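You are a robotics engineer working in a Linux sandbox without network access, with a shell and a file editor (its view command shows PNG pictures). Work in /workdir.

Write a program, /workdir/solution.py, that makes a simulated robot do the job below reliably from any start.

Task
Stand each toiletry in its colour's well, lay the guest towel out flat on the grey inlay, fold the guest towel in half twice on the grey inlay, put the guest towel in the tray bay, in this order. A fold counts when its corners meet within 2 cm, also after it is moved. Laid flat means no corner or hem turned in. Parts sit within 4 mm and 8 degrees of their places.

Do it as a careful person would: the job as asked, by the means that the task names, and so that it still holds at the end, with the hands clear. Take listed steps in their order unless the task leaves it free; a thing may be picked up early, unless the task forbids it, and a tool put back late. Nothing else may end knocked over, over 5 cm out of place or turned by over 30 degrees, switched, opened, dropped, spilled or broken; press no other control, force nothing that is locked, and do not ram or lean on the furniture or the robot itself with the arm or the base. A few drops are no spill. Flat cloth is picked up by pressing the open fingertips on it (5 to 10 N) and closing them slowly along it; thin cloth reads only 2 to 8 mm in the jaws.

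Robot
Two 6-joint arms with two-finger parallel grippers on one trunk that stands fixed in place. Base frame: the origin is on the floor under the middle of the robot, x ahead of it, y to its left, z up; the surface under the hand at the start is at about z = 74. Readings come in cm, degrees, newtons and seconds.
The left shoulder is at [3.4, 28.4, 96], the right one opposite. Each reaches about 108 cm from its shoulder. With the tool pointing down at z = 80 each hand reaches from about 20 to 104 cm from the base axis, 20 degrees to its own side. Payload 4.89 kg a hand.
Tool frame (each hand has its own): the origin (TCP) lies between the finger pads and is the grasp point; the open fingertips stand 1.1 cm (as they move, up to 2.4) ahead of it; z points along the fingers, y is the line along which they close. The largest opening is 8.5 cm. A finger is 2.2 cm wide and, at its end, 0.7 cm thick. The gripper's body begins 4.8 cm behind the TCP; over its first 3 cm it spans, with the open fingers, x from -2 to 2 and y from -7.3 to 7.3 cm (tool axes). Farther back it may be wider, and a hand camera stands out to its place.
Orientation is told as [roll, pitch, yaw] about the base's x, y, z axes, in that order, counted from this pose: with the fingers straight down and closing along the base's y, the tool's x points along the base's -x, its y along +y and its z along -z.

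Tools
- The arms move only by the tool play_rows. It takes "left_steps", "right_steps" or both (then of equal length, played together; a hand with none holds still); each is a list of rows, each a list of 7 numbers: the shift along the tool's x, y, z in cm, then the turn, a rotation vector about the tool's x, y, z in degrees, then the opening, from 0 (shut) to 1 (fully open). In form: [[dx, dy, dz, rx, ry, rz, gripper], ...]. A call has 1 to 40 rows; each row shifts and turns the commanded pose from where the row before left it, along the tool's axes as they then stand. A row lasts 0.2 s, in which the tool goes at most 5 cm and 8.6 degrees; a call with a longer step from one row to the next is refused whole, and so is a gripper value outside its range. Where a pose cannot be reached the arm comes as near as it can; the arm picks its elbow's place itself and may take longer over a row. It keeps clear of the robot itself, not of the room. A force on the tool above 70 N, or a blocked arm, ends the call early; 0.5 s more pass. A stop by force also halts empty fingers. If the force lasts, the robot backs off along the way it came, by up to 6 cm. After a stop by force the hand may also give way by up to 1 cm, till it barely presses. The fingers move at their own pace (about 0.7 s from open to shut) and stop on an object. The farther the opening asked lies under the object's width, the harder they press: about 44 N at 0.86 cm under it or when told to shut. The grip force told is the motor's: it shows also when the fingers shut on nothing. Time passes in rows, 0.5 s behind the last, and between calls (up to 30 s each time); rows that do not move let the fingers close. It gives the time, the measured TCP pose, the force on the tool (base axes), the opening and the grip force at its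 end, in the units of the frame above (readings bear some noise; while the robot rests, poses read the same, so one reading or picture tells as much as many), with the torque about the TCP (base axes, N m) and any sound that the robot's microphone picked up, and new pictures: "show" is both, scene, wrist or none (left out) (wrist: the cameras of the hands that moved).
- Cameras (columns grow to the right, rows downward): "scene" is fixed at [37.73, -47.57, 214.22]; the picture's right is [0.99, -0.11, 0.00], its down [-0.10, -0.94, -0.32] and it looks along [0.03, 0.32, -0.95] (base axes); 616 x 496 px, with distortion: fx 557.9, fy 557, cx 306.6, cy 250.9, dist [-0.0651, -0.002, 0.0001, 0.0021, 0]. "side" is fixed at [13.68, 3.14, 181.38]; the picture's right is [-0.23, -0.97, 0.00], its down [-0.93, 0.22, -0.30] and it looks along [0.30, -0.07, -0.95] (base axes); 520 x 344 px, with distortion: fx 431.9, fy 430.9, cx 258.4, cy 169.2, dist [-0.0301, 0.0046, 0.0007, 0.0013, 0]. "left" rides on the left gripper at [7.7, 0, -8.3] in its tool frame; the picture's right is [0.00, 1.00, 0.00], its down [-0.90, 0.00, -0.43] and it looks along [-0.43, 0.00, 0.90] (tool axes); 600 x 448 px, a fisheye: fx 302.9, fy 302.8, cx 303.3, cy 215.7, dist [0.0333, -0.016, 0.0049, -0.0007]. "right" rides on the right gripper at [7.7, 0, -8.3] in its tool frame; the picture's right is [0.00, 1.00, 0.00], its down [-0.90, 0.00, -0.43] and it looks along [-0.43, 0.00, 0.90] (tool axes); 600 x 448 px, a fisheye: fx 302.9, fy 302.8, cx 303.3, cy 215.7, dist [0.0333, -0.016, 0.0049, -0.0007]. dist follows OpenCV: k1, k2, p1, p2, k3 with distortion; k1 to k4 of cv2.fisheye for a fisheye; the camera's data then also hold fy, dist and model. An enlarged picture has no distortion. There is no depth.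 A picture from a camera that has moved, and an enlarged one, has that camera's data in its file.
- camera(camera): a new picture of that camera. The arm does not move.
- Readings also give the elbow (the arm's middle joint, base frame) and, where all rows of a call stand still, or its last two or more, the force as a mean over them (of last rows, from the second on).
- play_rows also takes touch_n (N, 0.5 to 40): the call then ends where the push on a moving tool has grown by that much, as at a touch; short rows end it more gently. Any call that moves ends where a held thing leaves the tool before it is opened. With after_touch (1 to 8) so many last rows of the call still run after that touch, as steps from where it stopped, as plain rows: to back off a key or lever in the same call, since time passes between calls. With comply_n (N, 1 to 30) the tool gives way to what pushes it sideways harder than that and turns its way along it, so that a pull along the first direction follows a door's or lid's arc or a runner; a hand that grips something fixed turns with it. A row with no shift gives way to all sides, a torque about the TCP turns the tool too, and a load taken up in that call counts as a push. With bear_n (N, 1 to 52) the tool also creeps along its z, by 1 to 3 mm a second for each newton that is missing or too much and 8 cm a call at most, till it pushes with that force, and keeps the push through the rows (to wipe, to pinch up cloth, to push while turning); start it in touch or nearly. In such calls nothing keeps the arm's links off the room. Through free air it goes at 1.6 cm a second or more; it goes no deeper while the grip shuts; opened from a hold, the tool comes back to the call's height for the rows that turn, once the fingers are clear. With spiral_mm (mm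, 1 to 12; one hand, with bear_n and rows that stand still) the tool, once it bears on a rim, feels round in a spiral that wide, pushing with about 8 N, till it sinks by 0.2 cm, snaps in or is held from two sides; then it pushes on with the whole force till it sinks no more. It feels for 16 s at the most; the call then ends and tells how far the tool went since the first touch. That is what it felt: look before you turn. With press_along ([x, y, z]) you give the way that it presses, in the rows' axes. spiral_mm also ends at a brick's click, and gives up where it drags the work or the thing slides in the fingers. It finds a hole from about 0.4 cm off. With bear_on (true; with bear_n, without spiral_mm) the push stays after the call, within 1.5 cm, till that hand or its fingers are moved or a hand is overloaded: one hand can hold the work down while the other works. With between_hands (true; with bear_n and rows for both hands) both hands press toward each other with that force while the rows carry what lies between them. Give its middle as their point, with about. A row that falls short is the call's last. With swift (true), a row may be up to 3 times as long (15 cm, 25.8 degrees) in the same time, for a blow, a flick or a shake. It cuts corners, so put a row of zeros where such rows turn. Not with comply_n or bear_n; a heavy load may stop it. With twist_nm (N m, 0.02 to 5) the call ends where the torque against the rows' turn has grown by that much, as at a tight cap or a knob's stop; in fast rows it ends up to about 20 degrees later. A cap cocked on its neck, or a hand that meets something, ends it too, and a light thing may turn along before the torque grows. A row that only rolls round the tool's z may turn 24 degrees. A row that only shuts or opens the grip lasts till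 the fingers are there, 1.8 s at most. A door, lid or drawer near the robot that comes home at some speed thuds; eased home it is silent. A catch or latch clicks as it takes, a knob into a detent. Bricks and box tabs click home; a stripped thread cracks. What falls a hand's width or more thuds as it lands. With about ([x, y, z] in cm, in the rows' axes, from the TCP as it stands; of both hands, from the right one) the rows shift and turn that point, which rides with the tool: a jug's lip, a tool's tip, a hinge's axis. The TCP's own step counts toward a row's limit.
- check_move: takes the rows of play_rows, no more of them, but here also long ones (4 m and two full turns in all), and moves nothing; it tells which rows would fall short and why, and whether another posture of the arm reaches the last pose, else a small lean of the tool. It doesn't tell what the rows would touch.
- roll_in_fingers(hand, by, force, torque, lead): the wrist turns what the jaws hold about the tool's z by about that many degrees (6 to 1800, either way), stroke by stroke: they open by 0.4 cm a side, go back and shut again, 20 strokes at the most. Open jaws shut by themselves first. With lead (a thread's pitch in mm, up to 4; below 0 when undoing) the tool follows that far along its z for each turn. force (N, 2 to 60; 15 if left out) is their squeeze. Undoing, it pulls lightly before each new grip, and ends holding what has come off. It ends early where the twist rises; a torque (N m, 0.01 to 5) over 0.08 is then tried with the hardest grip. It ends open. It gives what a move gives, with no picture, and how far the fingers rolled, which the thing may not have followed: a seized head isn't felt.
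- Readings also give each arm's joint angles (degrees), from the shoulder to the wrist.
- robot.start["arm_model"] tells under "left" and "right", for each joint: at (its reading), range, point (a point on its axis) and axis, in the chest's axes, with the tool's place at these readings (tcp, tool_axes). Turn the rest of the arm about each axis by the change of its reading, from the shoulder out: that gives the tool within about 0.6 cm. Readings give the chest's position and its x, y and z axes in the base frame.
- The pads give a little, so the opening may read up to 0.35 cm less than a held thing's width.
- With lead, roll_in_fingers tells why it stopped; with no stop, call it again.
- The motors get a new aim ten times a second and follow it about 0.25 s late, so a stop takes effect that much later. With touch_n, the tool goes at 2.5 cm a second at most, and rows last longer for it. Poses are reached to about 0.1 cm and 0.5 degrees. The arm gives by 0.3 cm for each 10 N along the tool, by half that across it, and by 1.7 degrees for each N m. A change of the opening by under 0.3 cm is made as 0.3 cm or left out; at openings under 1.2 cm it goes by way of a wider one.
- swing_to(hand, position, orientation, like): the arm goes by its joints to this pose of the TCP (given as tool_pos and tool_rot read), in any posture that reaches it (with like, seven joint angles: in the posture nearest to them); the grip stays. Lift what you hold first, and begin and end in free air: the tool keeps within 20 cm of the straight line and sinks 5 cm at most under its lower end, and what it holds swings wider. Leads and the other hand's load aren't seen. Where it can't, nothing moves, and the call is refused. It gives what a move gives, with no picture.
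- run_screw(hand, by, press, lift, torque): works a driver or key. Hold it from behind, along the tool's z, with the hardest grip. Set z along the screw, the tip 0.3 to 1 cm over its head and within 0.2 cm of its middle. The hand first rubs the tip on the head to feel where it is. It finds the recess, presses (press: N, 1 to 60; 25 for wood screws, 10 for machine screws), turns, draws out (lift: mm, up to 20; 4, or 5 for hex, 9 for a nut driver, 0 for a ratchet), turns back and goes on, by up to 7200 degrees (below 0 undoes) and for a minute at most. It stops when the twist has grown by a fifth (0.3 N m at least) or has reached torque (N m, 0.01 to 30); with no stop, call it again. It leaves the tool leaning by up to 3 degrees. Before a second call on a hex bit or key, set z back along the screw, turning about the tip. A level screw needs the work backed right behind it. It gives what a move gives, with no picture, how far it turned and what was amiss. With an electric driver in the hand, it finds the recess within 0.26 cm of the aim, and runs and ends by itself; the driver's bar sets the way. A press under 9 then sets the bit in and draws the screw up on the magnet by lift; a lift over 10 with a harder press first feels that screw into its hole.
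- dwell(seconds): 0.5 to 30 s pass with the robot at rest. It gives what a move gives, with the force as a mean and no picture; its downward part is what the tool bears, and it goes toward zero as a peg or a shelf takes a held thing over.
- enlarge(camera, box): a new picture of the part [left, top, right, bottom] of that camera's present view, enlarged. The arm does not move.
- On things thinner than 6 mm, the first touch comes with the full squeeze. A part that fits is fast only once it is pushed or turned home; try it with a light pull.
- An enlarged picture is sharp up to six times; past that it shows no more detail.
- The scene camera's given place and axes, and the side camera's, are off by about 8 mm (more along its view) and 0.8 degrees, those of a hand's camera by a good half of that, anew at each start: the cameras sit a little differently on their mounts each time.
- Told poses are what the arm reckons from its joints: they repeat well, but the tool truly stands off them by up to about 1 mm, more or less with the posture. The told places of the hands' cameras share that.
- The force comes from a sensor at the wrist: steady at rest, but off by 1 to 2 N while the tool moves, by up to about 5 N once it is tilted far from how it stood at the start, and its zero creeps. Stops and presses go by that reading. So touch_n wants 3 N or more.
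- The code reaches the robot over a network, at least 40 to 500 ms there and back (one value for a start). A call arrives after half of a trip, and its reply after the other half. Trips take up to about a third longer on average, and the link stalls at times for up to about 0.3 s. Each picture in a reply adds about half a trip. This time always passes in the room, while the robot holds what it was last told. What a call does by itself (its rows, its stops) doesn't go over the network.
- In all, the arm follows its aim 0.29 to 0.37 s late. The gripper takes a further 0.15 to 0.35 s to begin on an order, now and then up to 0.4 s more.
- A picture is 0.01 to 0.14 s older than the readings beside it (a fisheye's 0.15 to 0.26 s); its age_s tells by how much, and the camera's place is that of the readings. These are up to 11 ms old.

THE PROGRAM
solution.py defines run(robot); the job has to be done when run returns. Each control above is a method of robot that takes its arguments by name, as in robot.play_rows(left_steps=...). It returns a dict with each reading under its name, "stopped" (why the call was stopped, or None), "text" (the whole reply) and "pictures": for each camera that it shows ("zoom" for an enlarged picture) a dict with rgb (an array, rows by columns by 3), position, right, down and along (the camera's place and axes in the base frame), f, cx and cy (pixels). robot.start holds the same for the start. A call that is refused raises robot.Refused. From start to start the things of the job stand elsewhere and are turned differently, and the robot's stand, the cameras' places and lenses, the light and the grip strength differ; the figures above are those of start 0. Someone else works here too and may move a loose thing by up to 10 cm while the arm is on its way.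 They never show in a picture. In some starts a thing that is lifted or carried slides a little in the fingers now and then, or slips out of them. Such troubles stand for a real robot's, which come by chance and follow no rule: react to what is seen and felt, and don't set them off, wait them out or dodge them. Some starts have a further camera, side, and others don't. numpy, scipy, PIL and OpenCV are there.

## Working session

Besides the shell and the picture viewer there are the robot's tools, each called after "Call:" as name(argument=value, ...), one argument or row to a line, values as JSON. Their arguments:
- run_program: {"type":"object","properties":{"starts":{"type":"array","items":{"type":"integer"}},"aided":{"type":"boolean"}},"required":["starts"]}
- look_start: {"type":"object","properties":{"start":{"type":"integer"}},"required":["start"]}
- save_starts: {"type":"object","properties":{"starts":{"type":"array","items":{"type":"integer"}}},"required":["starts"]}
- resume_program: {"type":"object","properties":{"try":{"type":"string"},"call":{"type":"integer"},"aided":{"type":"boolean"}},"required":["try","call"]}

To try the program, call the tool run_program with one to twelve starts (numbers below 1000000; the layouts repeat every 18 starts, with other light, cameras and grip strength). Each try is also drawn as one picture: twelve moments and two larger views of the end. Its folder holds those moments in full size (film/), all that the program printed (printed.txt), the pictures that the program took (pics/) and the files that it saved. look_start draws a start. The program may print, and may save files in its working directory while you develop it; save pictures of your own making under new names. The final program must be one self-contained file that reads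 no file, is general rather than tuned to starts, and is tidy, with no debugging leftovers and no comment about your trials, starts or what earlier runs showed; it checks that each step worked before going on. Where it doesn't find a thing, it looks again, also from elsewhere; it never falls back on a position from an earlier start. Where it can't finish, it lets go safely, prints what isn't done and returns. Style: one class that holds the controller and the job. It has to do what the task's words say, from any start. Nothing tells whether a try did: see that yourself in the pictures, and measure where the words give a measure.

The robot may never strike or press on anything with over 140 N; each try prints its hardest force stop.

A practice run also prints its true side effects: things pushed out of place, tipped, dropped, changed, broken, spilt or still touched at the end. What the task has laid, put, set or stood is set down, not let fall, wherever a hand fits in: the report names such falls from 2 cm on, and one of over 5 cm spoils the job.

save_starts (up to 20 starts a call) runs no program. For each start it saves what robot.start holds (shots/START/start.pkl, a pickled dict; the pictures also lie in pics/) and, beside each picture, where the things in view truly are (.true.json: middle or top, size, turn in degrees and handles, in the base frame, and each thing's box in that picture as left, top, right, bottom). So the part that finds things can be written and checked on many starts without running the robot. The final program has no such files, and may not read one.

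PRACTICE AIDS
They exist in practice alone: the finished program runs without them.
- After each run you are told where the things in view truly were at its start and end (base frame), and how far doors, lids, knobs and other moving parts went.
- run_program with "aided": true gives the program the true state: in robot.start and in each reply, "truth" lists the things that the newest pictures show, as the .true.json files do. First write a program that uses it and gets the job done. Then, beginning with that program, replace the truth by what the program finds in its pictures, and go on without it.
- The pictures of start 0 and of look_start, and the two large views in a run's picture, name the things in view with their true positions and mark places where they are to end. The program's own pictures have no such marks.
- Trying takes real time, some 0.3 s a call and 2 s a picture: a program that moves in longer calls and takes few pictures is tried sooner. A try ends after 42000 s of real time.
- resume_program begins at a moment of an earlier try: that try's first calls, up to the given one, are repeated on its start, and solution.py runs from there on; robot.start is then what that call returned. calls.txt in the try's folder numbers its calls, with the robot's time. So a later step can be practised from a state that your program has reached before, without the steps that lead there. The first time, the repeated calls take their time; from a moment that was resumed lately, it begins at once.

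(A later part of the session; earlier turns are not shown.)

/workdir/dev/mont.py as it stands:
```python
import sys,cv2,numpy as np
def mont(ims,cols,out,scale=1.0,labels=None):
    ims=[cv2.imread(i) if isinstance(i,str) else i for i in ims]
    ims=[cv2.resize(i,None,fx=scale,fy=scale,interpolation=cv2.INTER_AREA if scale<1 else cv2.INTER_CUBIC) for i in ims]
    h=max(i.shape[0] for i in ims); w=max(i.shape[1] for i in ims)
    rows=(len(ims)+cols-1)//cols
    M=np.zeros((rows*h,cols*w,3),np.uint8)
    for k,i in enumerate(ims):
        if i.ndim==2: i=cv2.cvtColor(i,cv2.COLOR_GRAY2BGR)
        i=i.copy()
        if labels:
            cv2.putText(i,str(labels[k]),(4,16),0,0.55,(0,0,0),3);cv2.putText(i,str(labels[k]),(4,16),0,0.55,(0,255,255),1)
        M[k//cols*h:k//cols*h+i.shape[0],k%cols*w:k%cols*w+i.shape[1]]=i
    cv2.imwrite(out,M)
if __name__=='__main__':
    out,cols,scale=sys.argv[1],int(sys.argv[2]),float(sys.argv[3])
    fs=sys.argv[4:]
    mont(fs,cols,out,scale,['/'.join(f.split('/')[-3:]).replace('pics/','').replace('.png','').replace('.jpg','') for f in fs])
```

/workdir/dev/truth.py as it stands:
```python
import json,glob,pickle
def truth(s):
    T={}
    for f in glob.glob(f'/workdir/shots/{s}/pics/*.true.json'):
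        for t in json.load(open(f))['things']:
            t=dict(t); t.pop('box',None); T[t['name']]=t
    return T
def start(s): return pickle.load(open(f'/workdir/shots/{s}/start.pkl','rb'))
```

View /workdir/view/a.jpg

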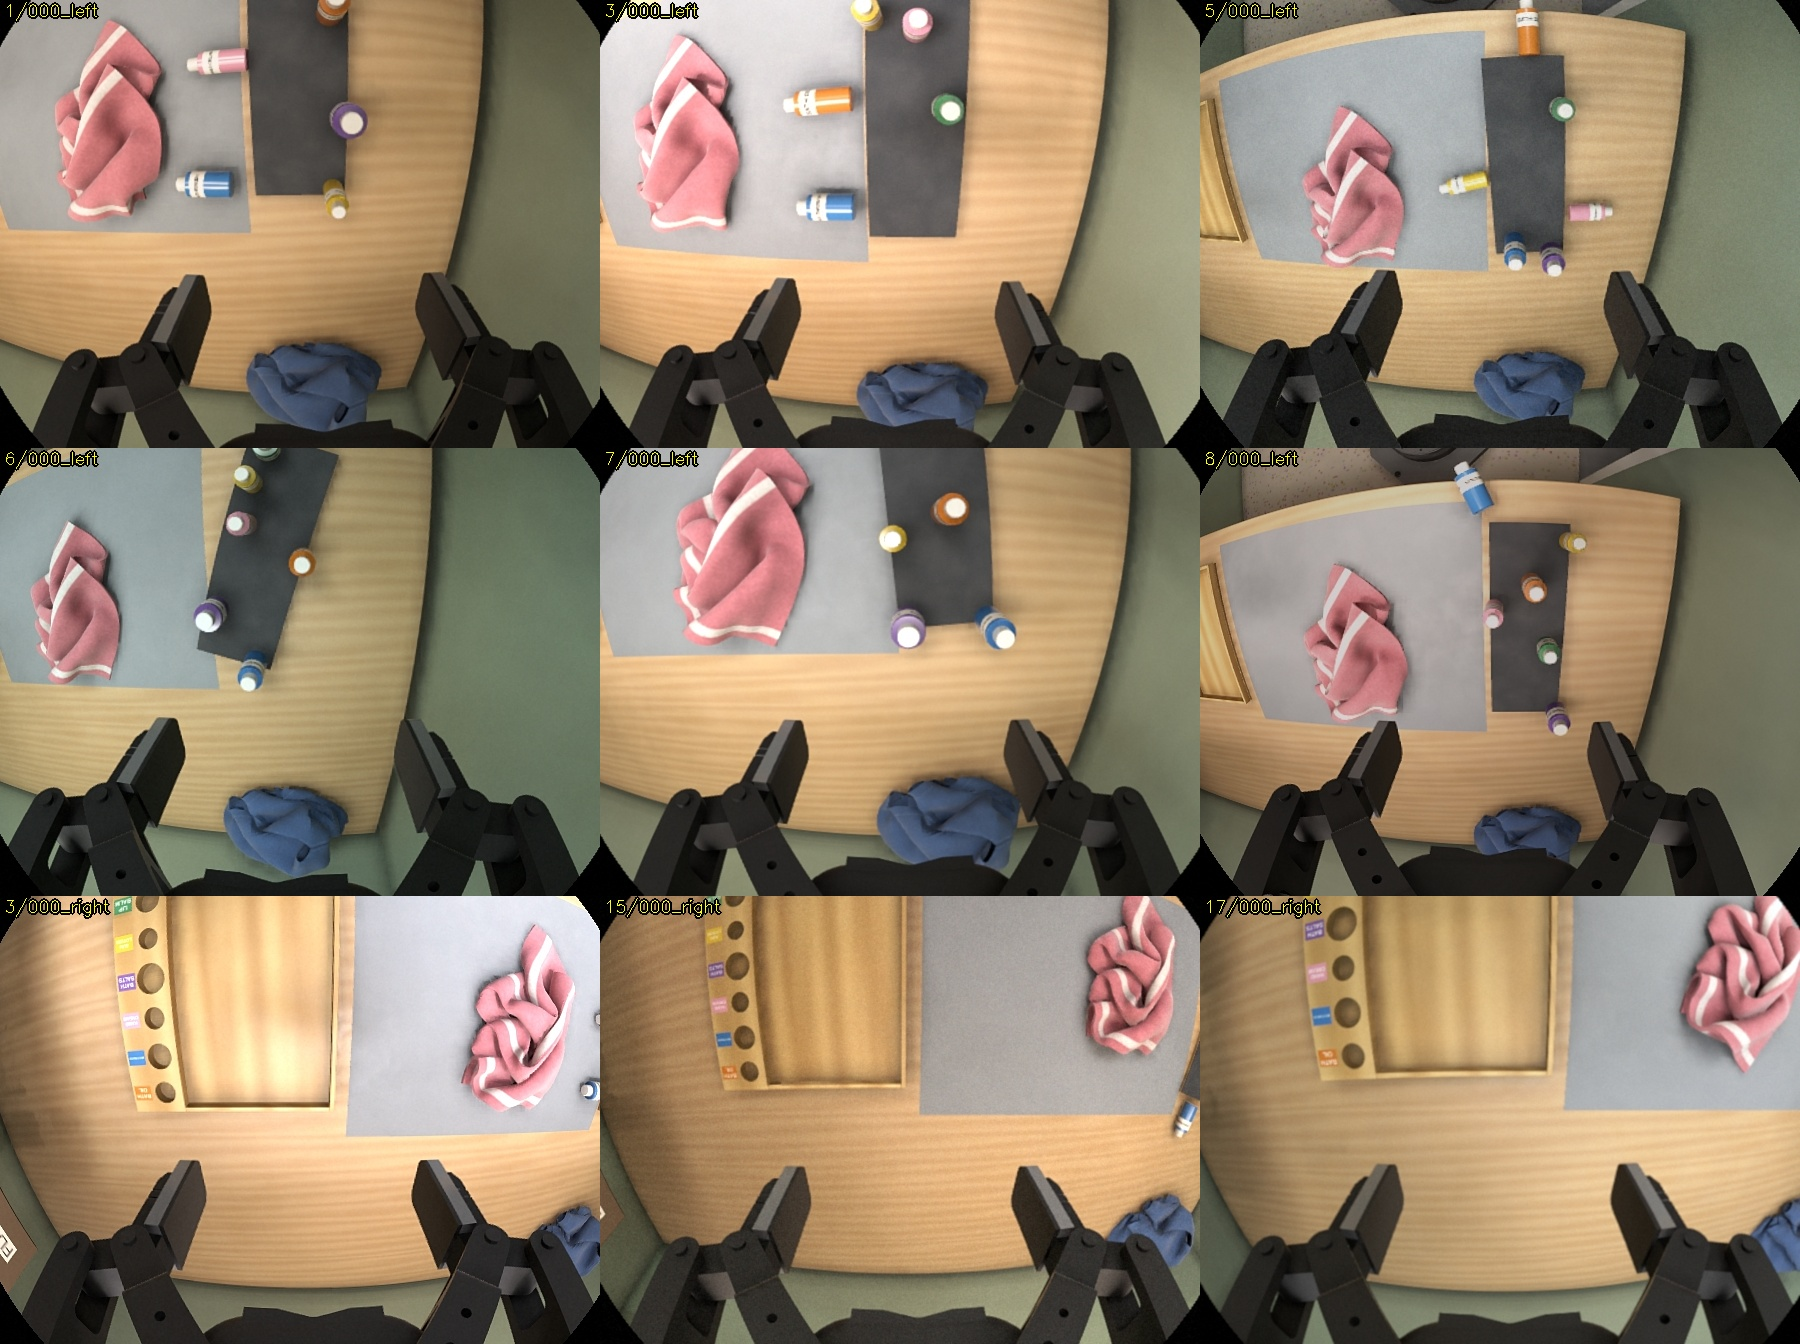

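View /workdir/view/b.jpg

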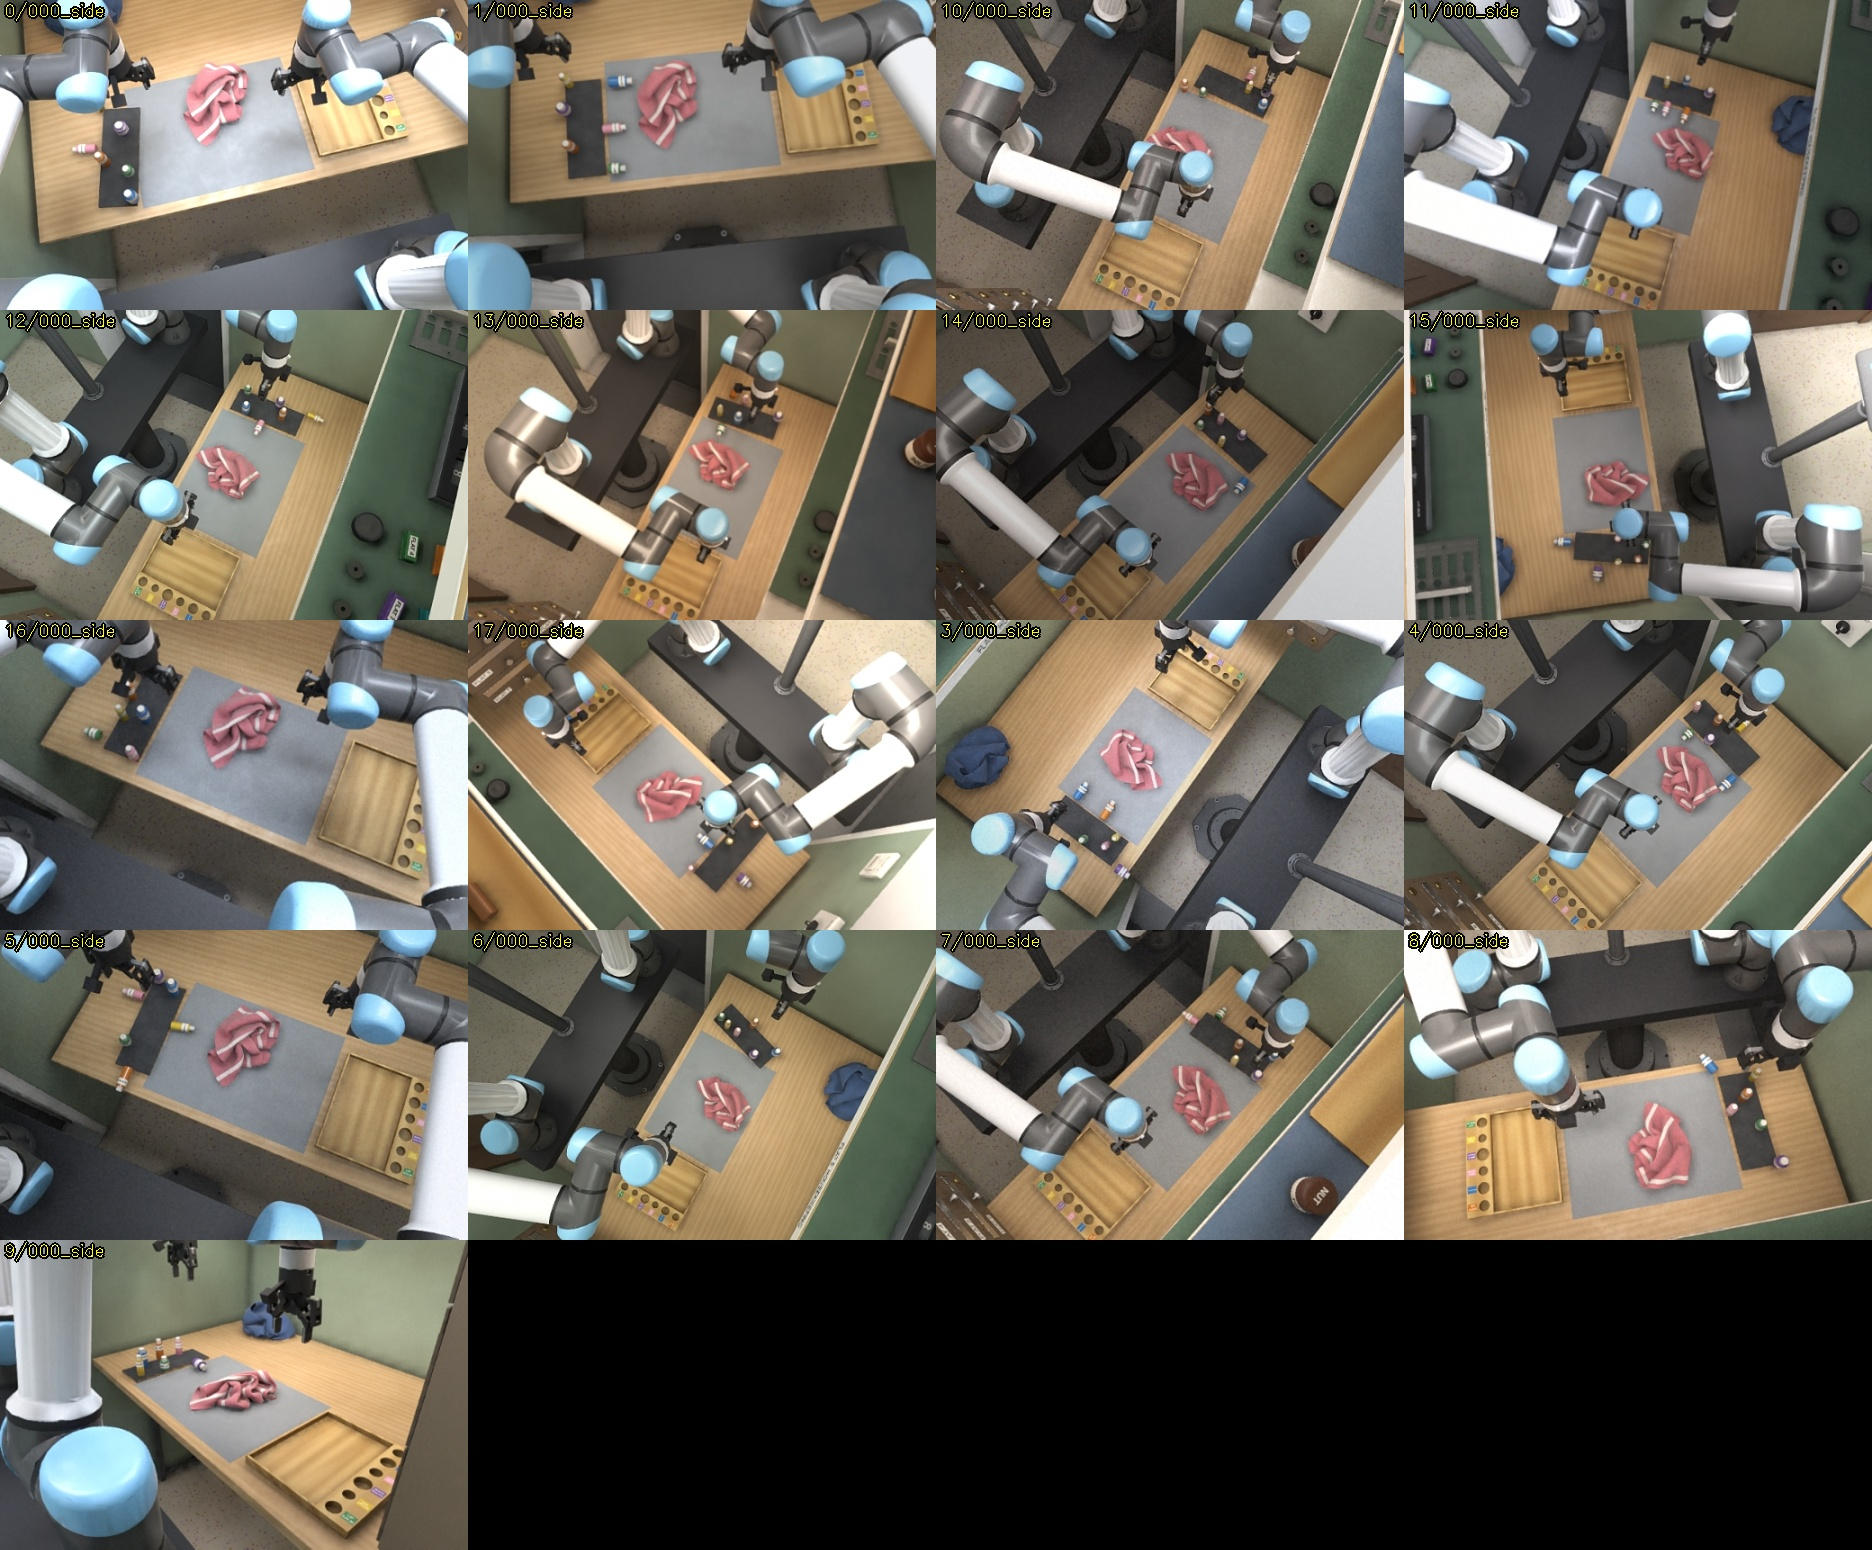

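```bash
cd /workdir/dev; python3 -c "
from truth import *
import numpy as np
from scipy.spatial.transform import Rotation as Ro
np.set_printoptions(precision=4,suppress=True)
for s in range(0,18,2):
    d=start(s)
    for h in ('left','right'):
        p=d['pictures'][h]; R=Ro.from_euler('xyz',d[h+'_tool_rot'],degrees=True).as_matrix()@np.diag([-1,1,-1])
        print(s,h,R.T@(p['position']-d[h+'_tool_pos']),R.T@p['right'],R.T@p['along'],p['f'],p['fy'],p['cx'],p['cy'],p['dist'],p['rgb'].shape,p['model'])
"
cat > base0.py <<'E'
import pickle, time
import numpy as np, cv2
from scipy.spatial.transform import Rotation as Rot
np.set_printoptions(precision=2, suppress=True, linewidth=160)
DOWN = np.diag([-1.0, 1.0, -1.0])
HANDS = ("left", "right")
def turn(axis, deg):
    a = np.asarray(axis, float)
    return Rot.from_rotvec(a / np.linalg.norm(a) * np.radians(deg)).as_matrix()
def att(yaw=0, pitch=0, roll=0):
    return turn([0,0,1], yaw) @ turn([0,1,0], pitch) @ turn([1,0,0], roll) @ DOWN
class X:
    def __init__(s, robot):
        s.robot = robot; s.r = robot.start
        s.g = {h: (1.0 if s.r[h+'_grip_width'] > 8.3 else 0.0 if s.r[h+'_finger_force'] > 5 else s.r[h+'_grip_width']/8.5) for h in HANDS}
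        s.n = 0; s.T = {}; s.t0 = time.time(); s.note(s.r)
    def note(s, r):
        if 'left_tool_pos' in r: s.r = r
        for t in r.get('truth') or []: s.T[t['name']] = t
        return r
    def pose(s, h):
        return np.array(s.r[h+'_tool_pos']), Rot.from_euler('xyz', s.r[h+'_tool_rot'], degrees=True).as_matrix() @ DOWN
    def st(s, tag=''):
        print('%-10s t=%.1f real=%.0f' % (tag, s.r['t'], time.time()-s.t0), *[(s.r[h+'_tool_pos'], s.r[h+'_tool_rot'], s.r[h+'_wrist_force'], s.r[h+'_grip_width']) for h in HANDS], s.r['stopped'])
    def rows(s, rows, **kw):
        n = len(next(iter(rows.values())))
        for i in range(0, n, 40):
            r = s.note(s.robot.play_rows(**{h+'_steps': [[float(x) for x in w] for w in v[i:i+40]] for h, v in rows.items()}, **kw))
            if r['stopped']: break
        return r
    def move(s, goals, speed=20, spin=38, grip=None, **kw):
        """goals: hand -> list of (p,R)"""
        goals = {h: (v if isinstance(v, list) else [v]) for h, v in goals.items()}
        if grip: s.g.update(grip)
        cur = {h: s.pose(h) for h in goals}; rows = {h: [] for h in goals}
        for k in range(len(next(iter(goals.values())))):
            seg = {}; n = 1
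            for h in goals:
                p0, R0 = cur[h]; p1, R1 = goals[h][k]
                p1 = p0 if p1 is None else np.array(p1, float); R1 = R0 if R1 is None else R1
                w = Rot.from_matrix(R0.T @ R1).as_rotvec(); seg[h] = (p1-p0, w, R0)
                n = max(n, int(np.ceil(np.linalg.norm(p1-p0)/(speed*.2))), int(np.ceil(np.degrees(np.linalg.norm(w))/(spin*.2))))
                cur[h] = (p1, R1)
            for h, (d, w, R0) in seg.items():
                for i in range(n):
                    R = R0 @ Rot.from_rotvec(w*i/n).as_matrix()
                    rows[h].append([*(R.T @ d / n), *np.degrees(w/n), s.g[h]])
        return s.rows(rows, **kw)
    def grip(s, g, n=1, **kw):
        rows = {h: [[0]*6+[s.g[h]+(v-s.g[h])*(i+1)/n] for i in range(n)] for h, v in g.items()}
        s.g.update(g)
        return s.rows(rows, **kw)
    def pic(s, cam, tag=''):
        r = s.note(s.robot.camera(camera=cam)); p = r['pictures'][cam]
        s.n += 1
        pickle.dump(dict(pic=p, cam=cam, pose={h: s.pose(h) for h in HANDS}, truth=r.get('truth')), open('p%03d_%s_%s.pkl' % (s.n, cam, tag), 'wb'))
        return p
    def towel(s, tag=''):
        t = s.T['guest towel']; print(tag, 'TOWEL', {k: v for k, v in t.items() if k not in ('name', 'box', 'corners')}); return np.array(t['own_corners'])
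E
cat > e1.py <<'E'
def run(robot):
    x = X(robot); x.st()
    print([m for m in dir(robot) if not m.startswith('_')])
    V = [((56,22,104),(0,25,0),(56,-24,104),(0,25,0)),
         ((55,20,100),(-70,10,0),(55,-22,100),(70,10,0)),
         ((55,16,100),(70,35,0),(55,-18,100),(-70,35,0)),
         ((45,20,95),(0,0,0),(45,-22,95),(0,0,0)),
         ((60,28,98),(0,25,0),(58,-40,94),(0,25,-15)),
         ((55,26,92),(70,20,0),(55,-44,88),(-90,0,0)),
         ]
    for pl, al, pr, ar in V:
        r = x.move({'left': (pl, att(*al)), 'right': (pr, att(*ar))}); x.st('moved')
        if x.n == 0: print(r['text'])
        x.pic('left'); x.pic('right'); x.st('pics')
    print(x.r['text']); print(x.r.keys())
    r = robot.enlarge(camera='right', box=[150, 100, 450, 324]); print(r['text']); print({k: v for k, v in r['pictures']['zoom'].items() if k != 'rgb'}, r['pictures']['zoom']['rgb'].shape)
    pickle.dump(r, open('zoom1.pkl', 'wb'))
    r = robot.enlarge(camera='left', box=[150, 150, 450, 374])
    pickle.dump(r, open('zoom2.pkl', 'wb'))
    print(robot.check_move(right_steps=[[0,0,-10,0,0,0,1],[0,0,-100,0,0,0,1]]))
    x.st()
E
cat base0.py e1.py > ../solution.py
```

```text
0 left [ 7.65 -0.04 -8.24] [0.0006 1.     0.0015] [-0.4304 -0.0011  0.9027] 302.9 302.8 303.3 215.7 [ 0.0333 -0.016   0.0049 -0.0007] (448, 600, 3) fisheye
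0 right [ 7.6401 -0.0267 -8.27  ] [0.0003 1.     0.0009] [-0.4307 -0.0007  0.9025] 302.9 302.8 303.3 215.7 [ 0.0333 -0.016   0.0049 -0.0007] (448, 600, 3) fisheye
2 left [ 7.6543 -0.0577 -8.2166] [ 0.0005  1.     -0.001 ] [-0.4296  0.0012  0.9031] 302.9 302.8 303.3 215.7 [ 0.0333 -0.016   0.0049 -0.0007] (448, 600, 3) fisheye
2 right [ 7.59 -0.02 -8.25] [0.0004 1.     0.0002] [-0.4292  0.      0.9032] 302.9 302.8 303.3 215.7 [ 0.0333 -0.016   0.0049 -0.0007] (448, 600, 3) fisheye
4 left [ 7.6444 -0.0844 -8.2265] [ 0.0008  1.     -0.0007] [-0.4311  0.001   0.9023] 302.9 302.8 303.3 215.7 [ 0.0333 -0.016   0.0049 -0.0007] (448, 600, 3) fisheye
4 right [ 7.6456 -0.02   -8.2734] [ 0.0013  1.     -0.0002] [-0.4307  0.0007  0.9025] 302.9 302.8 303.3 215.7 [ 0.0333 -0.016   0.0049 -0.0007] (448, 600, 3) fisheye
6 left [ 7.63   -0.0856 -8.2302] [-0.0001  1.     -0.0004] [-0.4306  0.0003  0.9026] 302.9 302.8 303.3 215.7 [ 0.0333 -0.016   0.0049 -0.0007] (448, 600, 3) fisheye
6 right [ 7.6156 -0.0167 -8.2733] [-0.0008  1.     -0.0006] [-0.4299  0.0002  0.9029] 302.9 302.8 303.3 215.7 [ 0.0333 -0.016   0.0049 -0.0007] (448, 600, 3) fisheye
8 left [ 7.5398 -0.1053 -7.9804] [0.0023 1.     0.0005] [-0.4303  0.0005  0.9027] 302.9 302.8 303.3 215.7 [ 0.0333 -0.016   0.0049 -0.0007] (448, 600, 3) fisheye
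8 right [ 7.6  -0.03 -8.26] [0.0013 1.     0.0004] [-0.4306  0.0002  0.9026] 302.9 302.8 303.3 215.7 [ 0.0333 -0.016   0.0049 -0.0007] (448, 600, 3) fisheye
10 left [ 7.65 -0.07 -8.21] [0.0006 1.     0.0005] [-0.4304 -0.0003  0.9026] 302.9 302.8 303.3 215.7 [ 0.0333 -0.016   0.0049 -0.0007] (448, 600, 3) fisheye
10 right [ 7.62 -0.04 -8.29] [0.0001 1.     0.0004] [-0.4298 -0.0004  0.903 ] 302.9 302.8 303.3 215.7 [ 0.0333 -0.016   0.0049 -0.0007] (448, 600, 3) fisheye
12 left [ 7.6601 -0.0466 -8.25  ] [-0.0006  1.      0.0022] [-0.4293 -0.0021  0.9032] 302.9 302.8 303.3 215.7 [ 0.0333 -0.016   0.0049 -0.0007] (448, 600, 3) fisheye
12 right [ 7.6301 -0.0367 -8.27  ] [-0.0013  1.      0.0013] [-0.4298 -0.0017  0.9029] 302.9 302.8 303.3 215.7 [ 0.0333 -0.016   0.0049 -0.0007] (448, 600, 3) fisheye
14 left [ 7.65 -0.04 -8.21] [0.0001 1.     0.0002] [-0.431  -0.0002  0.9023] 302.9 302.8 303.3 215.7 [ 0.0333 -0.016   0.0049 -0.0007] (448, 600, 3) fisheye
14 right [ 7.5501 -0.0468 -8.06  ] [-0.0003  1.     -0.0008] [-0.4305  0.0004  0.9027] 302.9 302.8 303.3 215.7 [ 0.0333 -0.016   0.0049 -0.0007] (448, 600, 3) fisheye
16 left [ 7.65 -0.05 -8.23] [0.0002 1.     0.    ] [-0.4296  0.      0.903 ] 302.9 302.8 303.3 215.7 [ 0.0333 -0.016   0.0049 -0.0007] (448, 600, 3) fisheye
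16 right [ 7.6344 -0.03   -8.2567] [-0.0002  1.     -0.0008] [-0.4308  0.0006  0.9024] 302.9 302.8 303.3 215.7 [ 0.0333 -0.016   0.0049 -0.0007] (448, 600, 3) fisheye
```

Call:
run_program(
  starts=[0],
  aided=true,
)

```text
start 0: the program ran to its end; ended at 26 s after 21 calls; force stops 0; side effects: none; picture: runs/002_start0/film.png
truly, at the start (base frame, cm): bath oil flask middle [52.5, 32.1, 78.7], turned 101.0 degrees; mouthwash flask middle [40.3, 25.9, 78.4], turned -7.0 degrees; hand cream flask middle [57.9, 37.6, 75.3], turned 169.0 degrees; bath salts jar middle [60.8, 25.8, 77.7], turned -121.0 degrees; sun lotion flask middle [71.9, 33.4, 75.2], turned -48.0 degrees; lip balm pot middle [47.9, 25.9, 77.3], turned -119.0 degrees; guest towel middle [65.1, -3.7, 76.3], its own corners [[61.4, -2.0, 74.3], [70.0, -14.5, 74.3], [75.3, -4.3, 74.3], [50.8, 3.0, 74.3]], 27% lying open; grey inlay top [56.0, -1.0, 74.0], turned -90.0 degrees; tray bay top [55.0, -38.1, 74.6], turned -90.0 degrees; work board middle [53.7, 27.9, 74.4], turned -100.0 degrees; bath tray middle [55.0, -41.5, 75.1], turned -90.0 degrees; letter box lock of flat 7 middle [56.2, -66.0, 99.0], turned to 0.0 degrees (shut 0.0, open 90.0); letter box door of flat 8 middle [39.2, -64.6, 100.7], turned to 0.0 degrees (shut 0.0, open 88.0)
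truly, at the end (base frame, cm): bath oil flask middle [52.5, 32.1, 78.7], turned 101.0 degrees; mouthwash flask middle [40.3, 25.9, 78.4], turned -7.0 degrees; hand cream flask middle [57.9, 37.6, 75.3], turned 169.0 degrees; bath salts jar middle [60.8, 25.8, 77.7], turned -121.0 degrees; sun lotion flask middle [71.9, 33.4, 75.2], turned -48.0 degrees; lip balm pot middle [47.9, 25.9, 77.3], turned -119.0 degrees; guest towel middle [65.1, -3.7, 76.3], its own corners [[61.4, -2.0, 74.3], [70.0, -14.5, 74.3], [75.3, -4.3, 74.3], [50.8, 3.0, 74.3]], 27% lying open; grey inlay top [56.0, -1.0, 74.0], turned -90.0 degrees; tray bay top [55.0, -38.1, 74.6], turned -90.0 degrees; bath tray middle [55.0, -41.5, 75.1], turned -90.0 degrees; work board middle [53.7, 27.9, 74.4], turned -100.0 degrees; letter box lock of flat 7 middle [56.2, -66.0, 99.0], turned to 0.0 degrees (shut 0.0, open 90.0); letter box door of flat 7 middle [66.2, -64.6, 100.7], turned to 0.0 degrees (shut 0.0, open 88.0); letter flap of flat 7 middle [66.2, -64.6, 104.0], turned to -0.0 degrees (shut 0.0, open 80.0); letter box door of flat 8 middle [39.2, -64.6, 100.7], turned to 0.0 degrees (shut 0.0, open 88.0); letter box door of flat 5 middle [66.2, -64.6, 113.2], turned to 0.0 degrees (shut 0.0, open 88.0)
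truly, parts that move: letter box lock of flat 7 turns from 0 (shut) to 90 (open) degrees: 0 at the start, 0 to 0 on the way, 0 at the end; letter box door of flat 8 turns from 0 (shut) to 88 (open) degrees: 0 at the start, 0 to 0 on the way, 0 at the end; letter flap of flat 7 turns from 0 (shut) to 80 (open) degrees: -0 at the start, -0 to -0 on the way, -0 at the end; letter box door of flat 7 turns from 0 (shut) to 88 (open) degrees: 0 at the start, 0 to 0 on the way, 0 at the end; letter box door of flat 5 turns from 0 (shut) to 88 (open) degrees: 0 at the start, 0 to 0 on the way, 0 at the end
57.9, 37.6, 75.3], 'size': [2.6, 2.6, 6.8], 'yaw': 169.0, 'tilt': 90, 'foot_top_z': [73.5, 77.1]}, {'name': 'bath salts jar', 'centre': [60.8, 25.8, 77.7], 'size': [3.6, 3.6, 5.6], 'yaw': -121.0, 'tilt': 0, 'foot_top_z': [74.9, 80.5]}, {'name': 'sun lotion flask', 'centre': [71.9, 33.4, 75.2], 'size': [2.4, 2.4, 7.2], 'yaw': -48.0, 'tilt': 90, 'foot_top_z': [73.5, 76.8]}, {'name': 'lip balm pot', 'centre': [47.9, 25.9, 77.3], 'size': [3.0, 3.0, 4.8], 'yaw': -119.0, 'tilt': 0, 'foot_top_z': [74.9, 79.7]}, {'name': 'guest towel', 'centre': [65.1, -3.7, 76.3], 'corners': [[59.2, 7.0, 74.3], [50.8, 3.0, 74.3], [70.0, -14.5, 74.3], [77.1, -3.4, 76.0]], 'top_z': 80.9, 'own_corners': [[61.4, -2.0, 74.3], [70.0, -14.5, 74.3], [75.3, -4.3, 74.3], [50.8, 3.0, 74.3]], 'lies_open': 0.27}, {'name': 'grey inlay', 'top': [56.0, -1.0, 74.0], 'size': [50.0, 38.0], 'yaw': -90.0}, {'name': 'tray bay', 'top': [55.0, -38.1, 74.6], 'size': [18.8, 28.6], 'yaw': -90.0}, {'name': 'bath tray', 'centre': [55.0, -41.5, 75.1], 'size': [27.0, 30.0, 2.2], 'yaw': -90.0, 'tilt': 0, 'foot_top_z': [74.0, 76.2]}, {'name': 'work board', 'centre': [53.7, 27.9, 74.4], 'size': [11.0, 30.0, 0.9], 'yaw': -100.0, 'tilt':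 0, 'foot_top_z': [74.0, 74.9]}, {'name': 'letter box lock of flat 7', 'centre': [56.2, -66.0, 99.0], 'handles': [[56.4, -64.2, 99.0]], 'moves': 'turns', 'axis': [0.0, -1.0, 0.0], 'pivot': [56.4, -64.5, 99.0], 'now': 0.0, 'shut_open': [0.0, 90.0]}, {'name': 'letter box door of flat 7', 'centre': [66.2, -64.6, 100.7], 'handles': [[63.9, -62.7, 99.0]], 'moves': 'turns', 'axis': [0.0, 0.0, -1.0], 'pivot': [79.5, -64.5, 95.4], 'now': 0.0, 'shut_open': [0.0, 88.0]}, {'name': 'letter flap of flat 7', 'centre': [66.2, -64.6, 104.0], 'handles': [[66.2, -64.5, 103.4]], 'moves': 'turns', 'axis': [-1.0, 0.0, 0.0], 'pivot': [79.5, -64.6, 105.4], 'now': -0.0, 'shut_open': [0.0, 80.0]}, {'name': 'letter box door of flat 8', 'centre': [39.2, -64.6, 100.7], 'handles': [[36.9, -62.7, 99.0]], 'moves': 'turns', 'axis': [0.0, 0.0, -1.0], 'pivot': [52.5, -64.5, 95.4], 'now': 0.0, 'shut_open': [0.0, 88.0]}, {'name': 'letter box door of flat 5', 'centre': [66.2, -64.6, 113.2], 'handles': [[63.9, -62.7, 111.5]], 'moves': 'turns', 'axis': [0.0, 0.0, -1.0], 'pivot': [79.5, -64.5, 107.9], 'now': 0.0, 'shut_open': [0.0, 88.0]}], 'pictures': {}}
           t=23.7 real=27 ([54.99, 26.01, 92.02], [-0.1, 20.0, 70.0], [-0.1, 0.3, -0.2], 8.51) ([55.02, -44.0, 88.02], [-0.2, -0.1, -89.9], [0.1, 0.2, 0.1], 8.51) None
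```

```bash
cd /workdir; ls runs/002_start0 runs/002_start0/*/; cut -c1-300 runs/002_start0/printed.txt | grep -v '^truth' | head -90; cat runs/002_start0/calls.txt | cut -c1-200 | head; python3 dev/mont.py view/a.jpg 3 1 $(ls runs/002_start0/pics/*.png | grep -v /000_ | grep -v zoom)
```

```text
runs/002_start0:
calls.txt
film
film.png
p001_left_.pkl
p002_right_.pkl
p003_left_.pkl
p004_right_.pkl
p005_left_.pkl
p006_right_.pkl
p007_left_.pkl
p008_right_.pkl
p009_left_.pkl
p010_right_.pkl
p011_left_.pkl
p012_right_.pkl
pics
printed.txt
solution.py
zoom1.pkl
zoom2.pkl

runs/002_start0/film/:
00_0s.png
01_0s.png
02_6s.png
03_6s.png
04_11s.png
05_11s.png
06_16s.png
07_16s.png
08_24s.png
09_24s.png
10_26s.png
11_26s.png

runs/002_start0/pics/:
000_left.json
000_left.png
000_right.json
000_right.png
000_scene.json
000_scene.png
000_side.json
000_side.png
002_left.json
002_left.png
003_right.json
003_right.png
006_left.json
006_left.png
007_right.json
007_right.png
010_left.json
010_left.png
011_right.json
011_right.png
013_left.json
013_left.png
014_right.json
014_right.png
017_left.json
017_left.png
018_right.json
018_right.png
021_left.json
021_left.png
022_right.json
022_right.png
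023_zoom.json
023_zoom.png
024_zoom.json
024_zoom.png
           t=0.0 real=0 ([59.42, 18.13, 101.44], [0.0, 0.0, 0.0], [0.0, 0.0, 0.0], 8.51) ([51.69, -21.71, 99.08], [0.0, 0.0, 0.1], [0.0, 0.0, 0.0], 8.51) None
['Refused', 'start']
moved      t=1.7 real=1 ([55.94, 22.02, 104.08], [0.0, 24.9, 0.0], [-0.2, 0.1, 0.1], 8.51) ([55.95, -23.93, 104.03], [-0.1, 24.8, 0.1], [0.4, 1.4, -0.5], 8.51) None
t: 1.7
left_tool_pos: [55.94, 22.02, 104.08]
left_tool_rot: [0.0, 24.9, 0.0]
left_wrist_force: [-0.2, 0.1, 0.1]
left_wrist_torque: [-0.02, -0.03, 0.03]
left_grip_width: 8.51
left_finger_force: 0.1
left_joint angles: [6.2, 19.4, 0.0, 79.2, 73.8, 87.4, 5.6]
left_elbow: [19.99, 39.79, 136.11]
right_tool_pos: [55.95, -23.93, 104.03]
right_tool_rot: [-0.1, 24.8, 0.1]
right_wrist_force: [0.4, 1.4, -0.5]
right_wrist_torque: [-0.18, 0.07, 0.08]
right_grip_width: 8.51
right_finger_force: 0.0
right_joint angles: [4.5, 18.5, 0.0, 80.5, 74.3, 88.3, 4.0]
right_elbow: [19.39, -40.31, 136.31]
left joints allow a turn about the tool's z of: [180.0, -170.0]
right joints allow a turn about the tool's z of: [170.0, -180.0]
chest position: [0.0, -0.0, 96.0]
chest axes: [[1.0, 0.0001, -0.0001], [-0.0001, 1.0, 0.0], [0.0001, 0.0, 1.0]]
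pics       t=1.7 real=3 ([55.94, 22.02, 104.08], [0.0, 24.9, 0.0], [-0.2, 0.1, 0.1], 8.51) ([55.95, -23.93, 104.03], [-0.1, 24.8, 0.1], [0.4, 1.4, -0.5], 8.51) None
moved      t=5.7 real=5 ([55.03, 19.98, 99.92], [0.0, 10.1, -70.0], [0.3, 0.0, 0.0], 8.51) ([55.09, -22.09, 100.01], [0.4, 10.0, 70.0], [-0.2, -0.1, 0.1], 8.51) None
pics       t=5.7 real=8 ([55.03, 19.98, 99.92], [0.0, 10.1, -70.0], [0.3, 0.0, 0.0], 8.51) ([55.09, -22.09, 100.01], [0.4, 10.0, 70.0], [-0.2, -0.1, 0.1], 8.51) None
moved      t=11.4 real=11 ([55.01, 15.97, 100.05], [0.1, 35.1, 69.9], [-0.7, 0.5, -0.1], 8.51) ([54.91, -17.91, 99.97], [0.1, 34.9, -70.1], [0.2, 0.8, 1.2], 8.51) None
pics       t=11.4 real=13 ([55.01, 15.97, 100.05], [0.1, 35.1, 69.9], [-0.7, 0.5, -0.1], 8.51) ([54.91, -17.91, 99.97], [0.1, 34.9, -70.1], [0.2, 0.8, 1.2], 8.51) None
moved      t=15.6 real=15 ([45.04, 20.0, 94.97], [-0.1, -0.1, 0.3], [0.0, 0.4, 0.4], 8.51) ([45.05, -22.02, 94.97], [0.1, -0.1, 0.3], [-0.2, 0.2, 0.2], 8.51) None
pics       t=15.6 real=17 ([45.04, 20.0, 94.97], [-0.1, -0.1, 0.3], [0.0, 0.4, 0.4], 8.51) ([45.05, -22.02, 94.97], [0.1, -0.1, 0.3], [-0.2, 0.2, 0.2], 8.51) None
moved      t=19.1 real=19 ([60.01, 27.96, 97.96], [0.1, 25.2, -0.2], [0.1, 0.4, 0.2], 8.51) ([57.93, -40.03, 94.02], [-14.9, 24.9, -0.2], [0.0, 1.9, -0.6], 8.51) None
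pics       t=19.1 real=21 ([60.01, 27.96, 97.96], [0.1, 25.2, -0.2], [0.1, 0.4, 0.2], 8.51) ([57.93, -40.03, 94.02], [-14.9, 24.9, -0.2], [0.0, 1.9, -0.6], 8.51) None
moved      t=23.7 real=23 ([54.99, 26.01, 92.02], [-0.1, 20.0, 70.0], [-0.1, 0.3, -0.2], 8.51) ([55.02, -44.0, 88.02], [-0.2, -0.1, -89.9], [0.1, 0.2, 0.1], 8.51) None
pics       t=23.7 real=25 ([54.99, 26.01, 92.02], [-0.1, 20.0, 70.0], [-0.1, 0.3, -0.2], 8.51) ([55.02, -44.0, 88.02], [-0.2, -0.1, -89.9], [0.1, 0.2, 0.1], 8.51) None
t: 23.7
left_tool_pos: [54.99, 26.01, 92.02]
left_tool_rot: [-0.1, 20.0, 70.0]
left_wrist_force: [-0.1, 0.3, -0.2]
left_wrist_torque: [-0.04, 0.01, 0.01]
left_grip_width: 8.51
left_finger_force: 0.0
left_joint angles: [-5.8, 10.9, 0.0, 112.3, 114.3, 72.0, 62.8]
left_elbow: [14.02, 42.1, 137.71]
right_tool_pos: [55.02, -44.0, 88.02]
right_tool_rot: [-0.2, -0.1, -89.9]
right_wrist_force: [0.1, 0.2, 0.1]
right_wrist_torque: [-0.04, 0.02, 0.01]
right_grip_width: 8.51
right_finger_force: 0.1
right_joint angles: [-18.1, 10.3, 0.0, 120.4, 130.5, 90.1, 71.8]
right_elbow: [13.4, -43.69, 137.8]
left joints allow a turn about the tool's z of: [230.0, -110.0]
right joints allow a turn about the tool's z of: [100.0, -240.0]
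chest position: [-0.02, -0.0, 96.0]
chest axes: [[1.0, 0.0, 0.0001], [0.0, 1.0, 0.0], [-0.0001, 0.0, 1.0]]
dict_keys(['stopped', 'text', 't', 'left_tool_pos', 'left_tool_rot', 'left_wrist_force', 'left_wrist_torque', 'left_grip_width', 'left_finger_force', 'left_joint angles', 'left_elbow', 'right_tool_pos', 'right_tool_rot', 'right_wrist_force', 'right_wrist_torque', 'right_grip_width', 'right_finger_fo
1.76 times; it has an f, cx and cy of its own
{'position': array([ 55.01, -36.35,  96.24]), 'right': array([ 1.,  0., -0.]), 'down': array([ 0.01, -0.9 ,  0.43]), 'along': array([-0.  , -0.43, -0.9 ]), 'f': 532.1, 'cx': 307.7, 'cy': 308.0, 'age_s': 0.162} (600, 600, 3)
{'stopped': None, 'text': 'right hand would fall short: row 2 (row 2: joint 3 at its end (1 is at the shoulder); short by 53.5 cm and 0.0 degrees; no clear posture reaches the last pose from here)', 'right hand would fall short': 'row 2 (row 2: joint 3 at its end (1 is at the shoulder); short by 53.
           t=23.7 real=27 ([54.99, 26.01, 92.02], [-0.1, 20.0, 70.0], [-0.1, 0.3, -0.2], 8.51) ([55.02, -44.0, 88.02], [-0.2, -0.1, -89.9], [0.1, 0.2, 0.1], 8.51) None
1 1.7 s play_rows
2 2.0 s camera
3 2.5 s camera
4 5.7 s play_rows
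5 6.0 s camera
6 6.5 s camera
7 11.4 s play_rows
8 11.8 s camera
9 12.3 s camera
10 15.6 s play_rows
```

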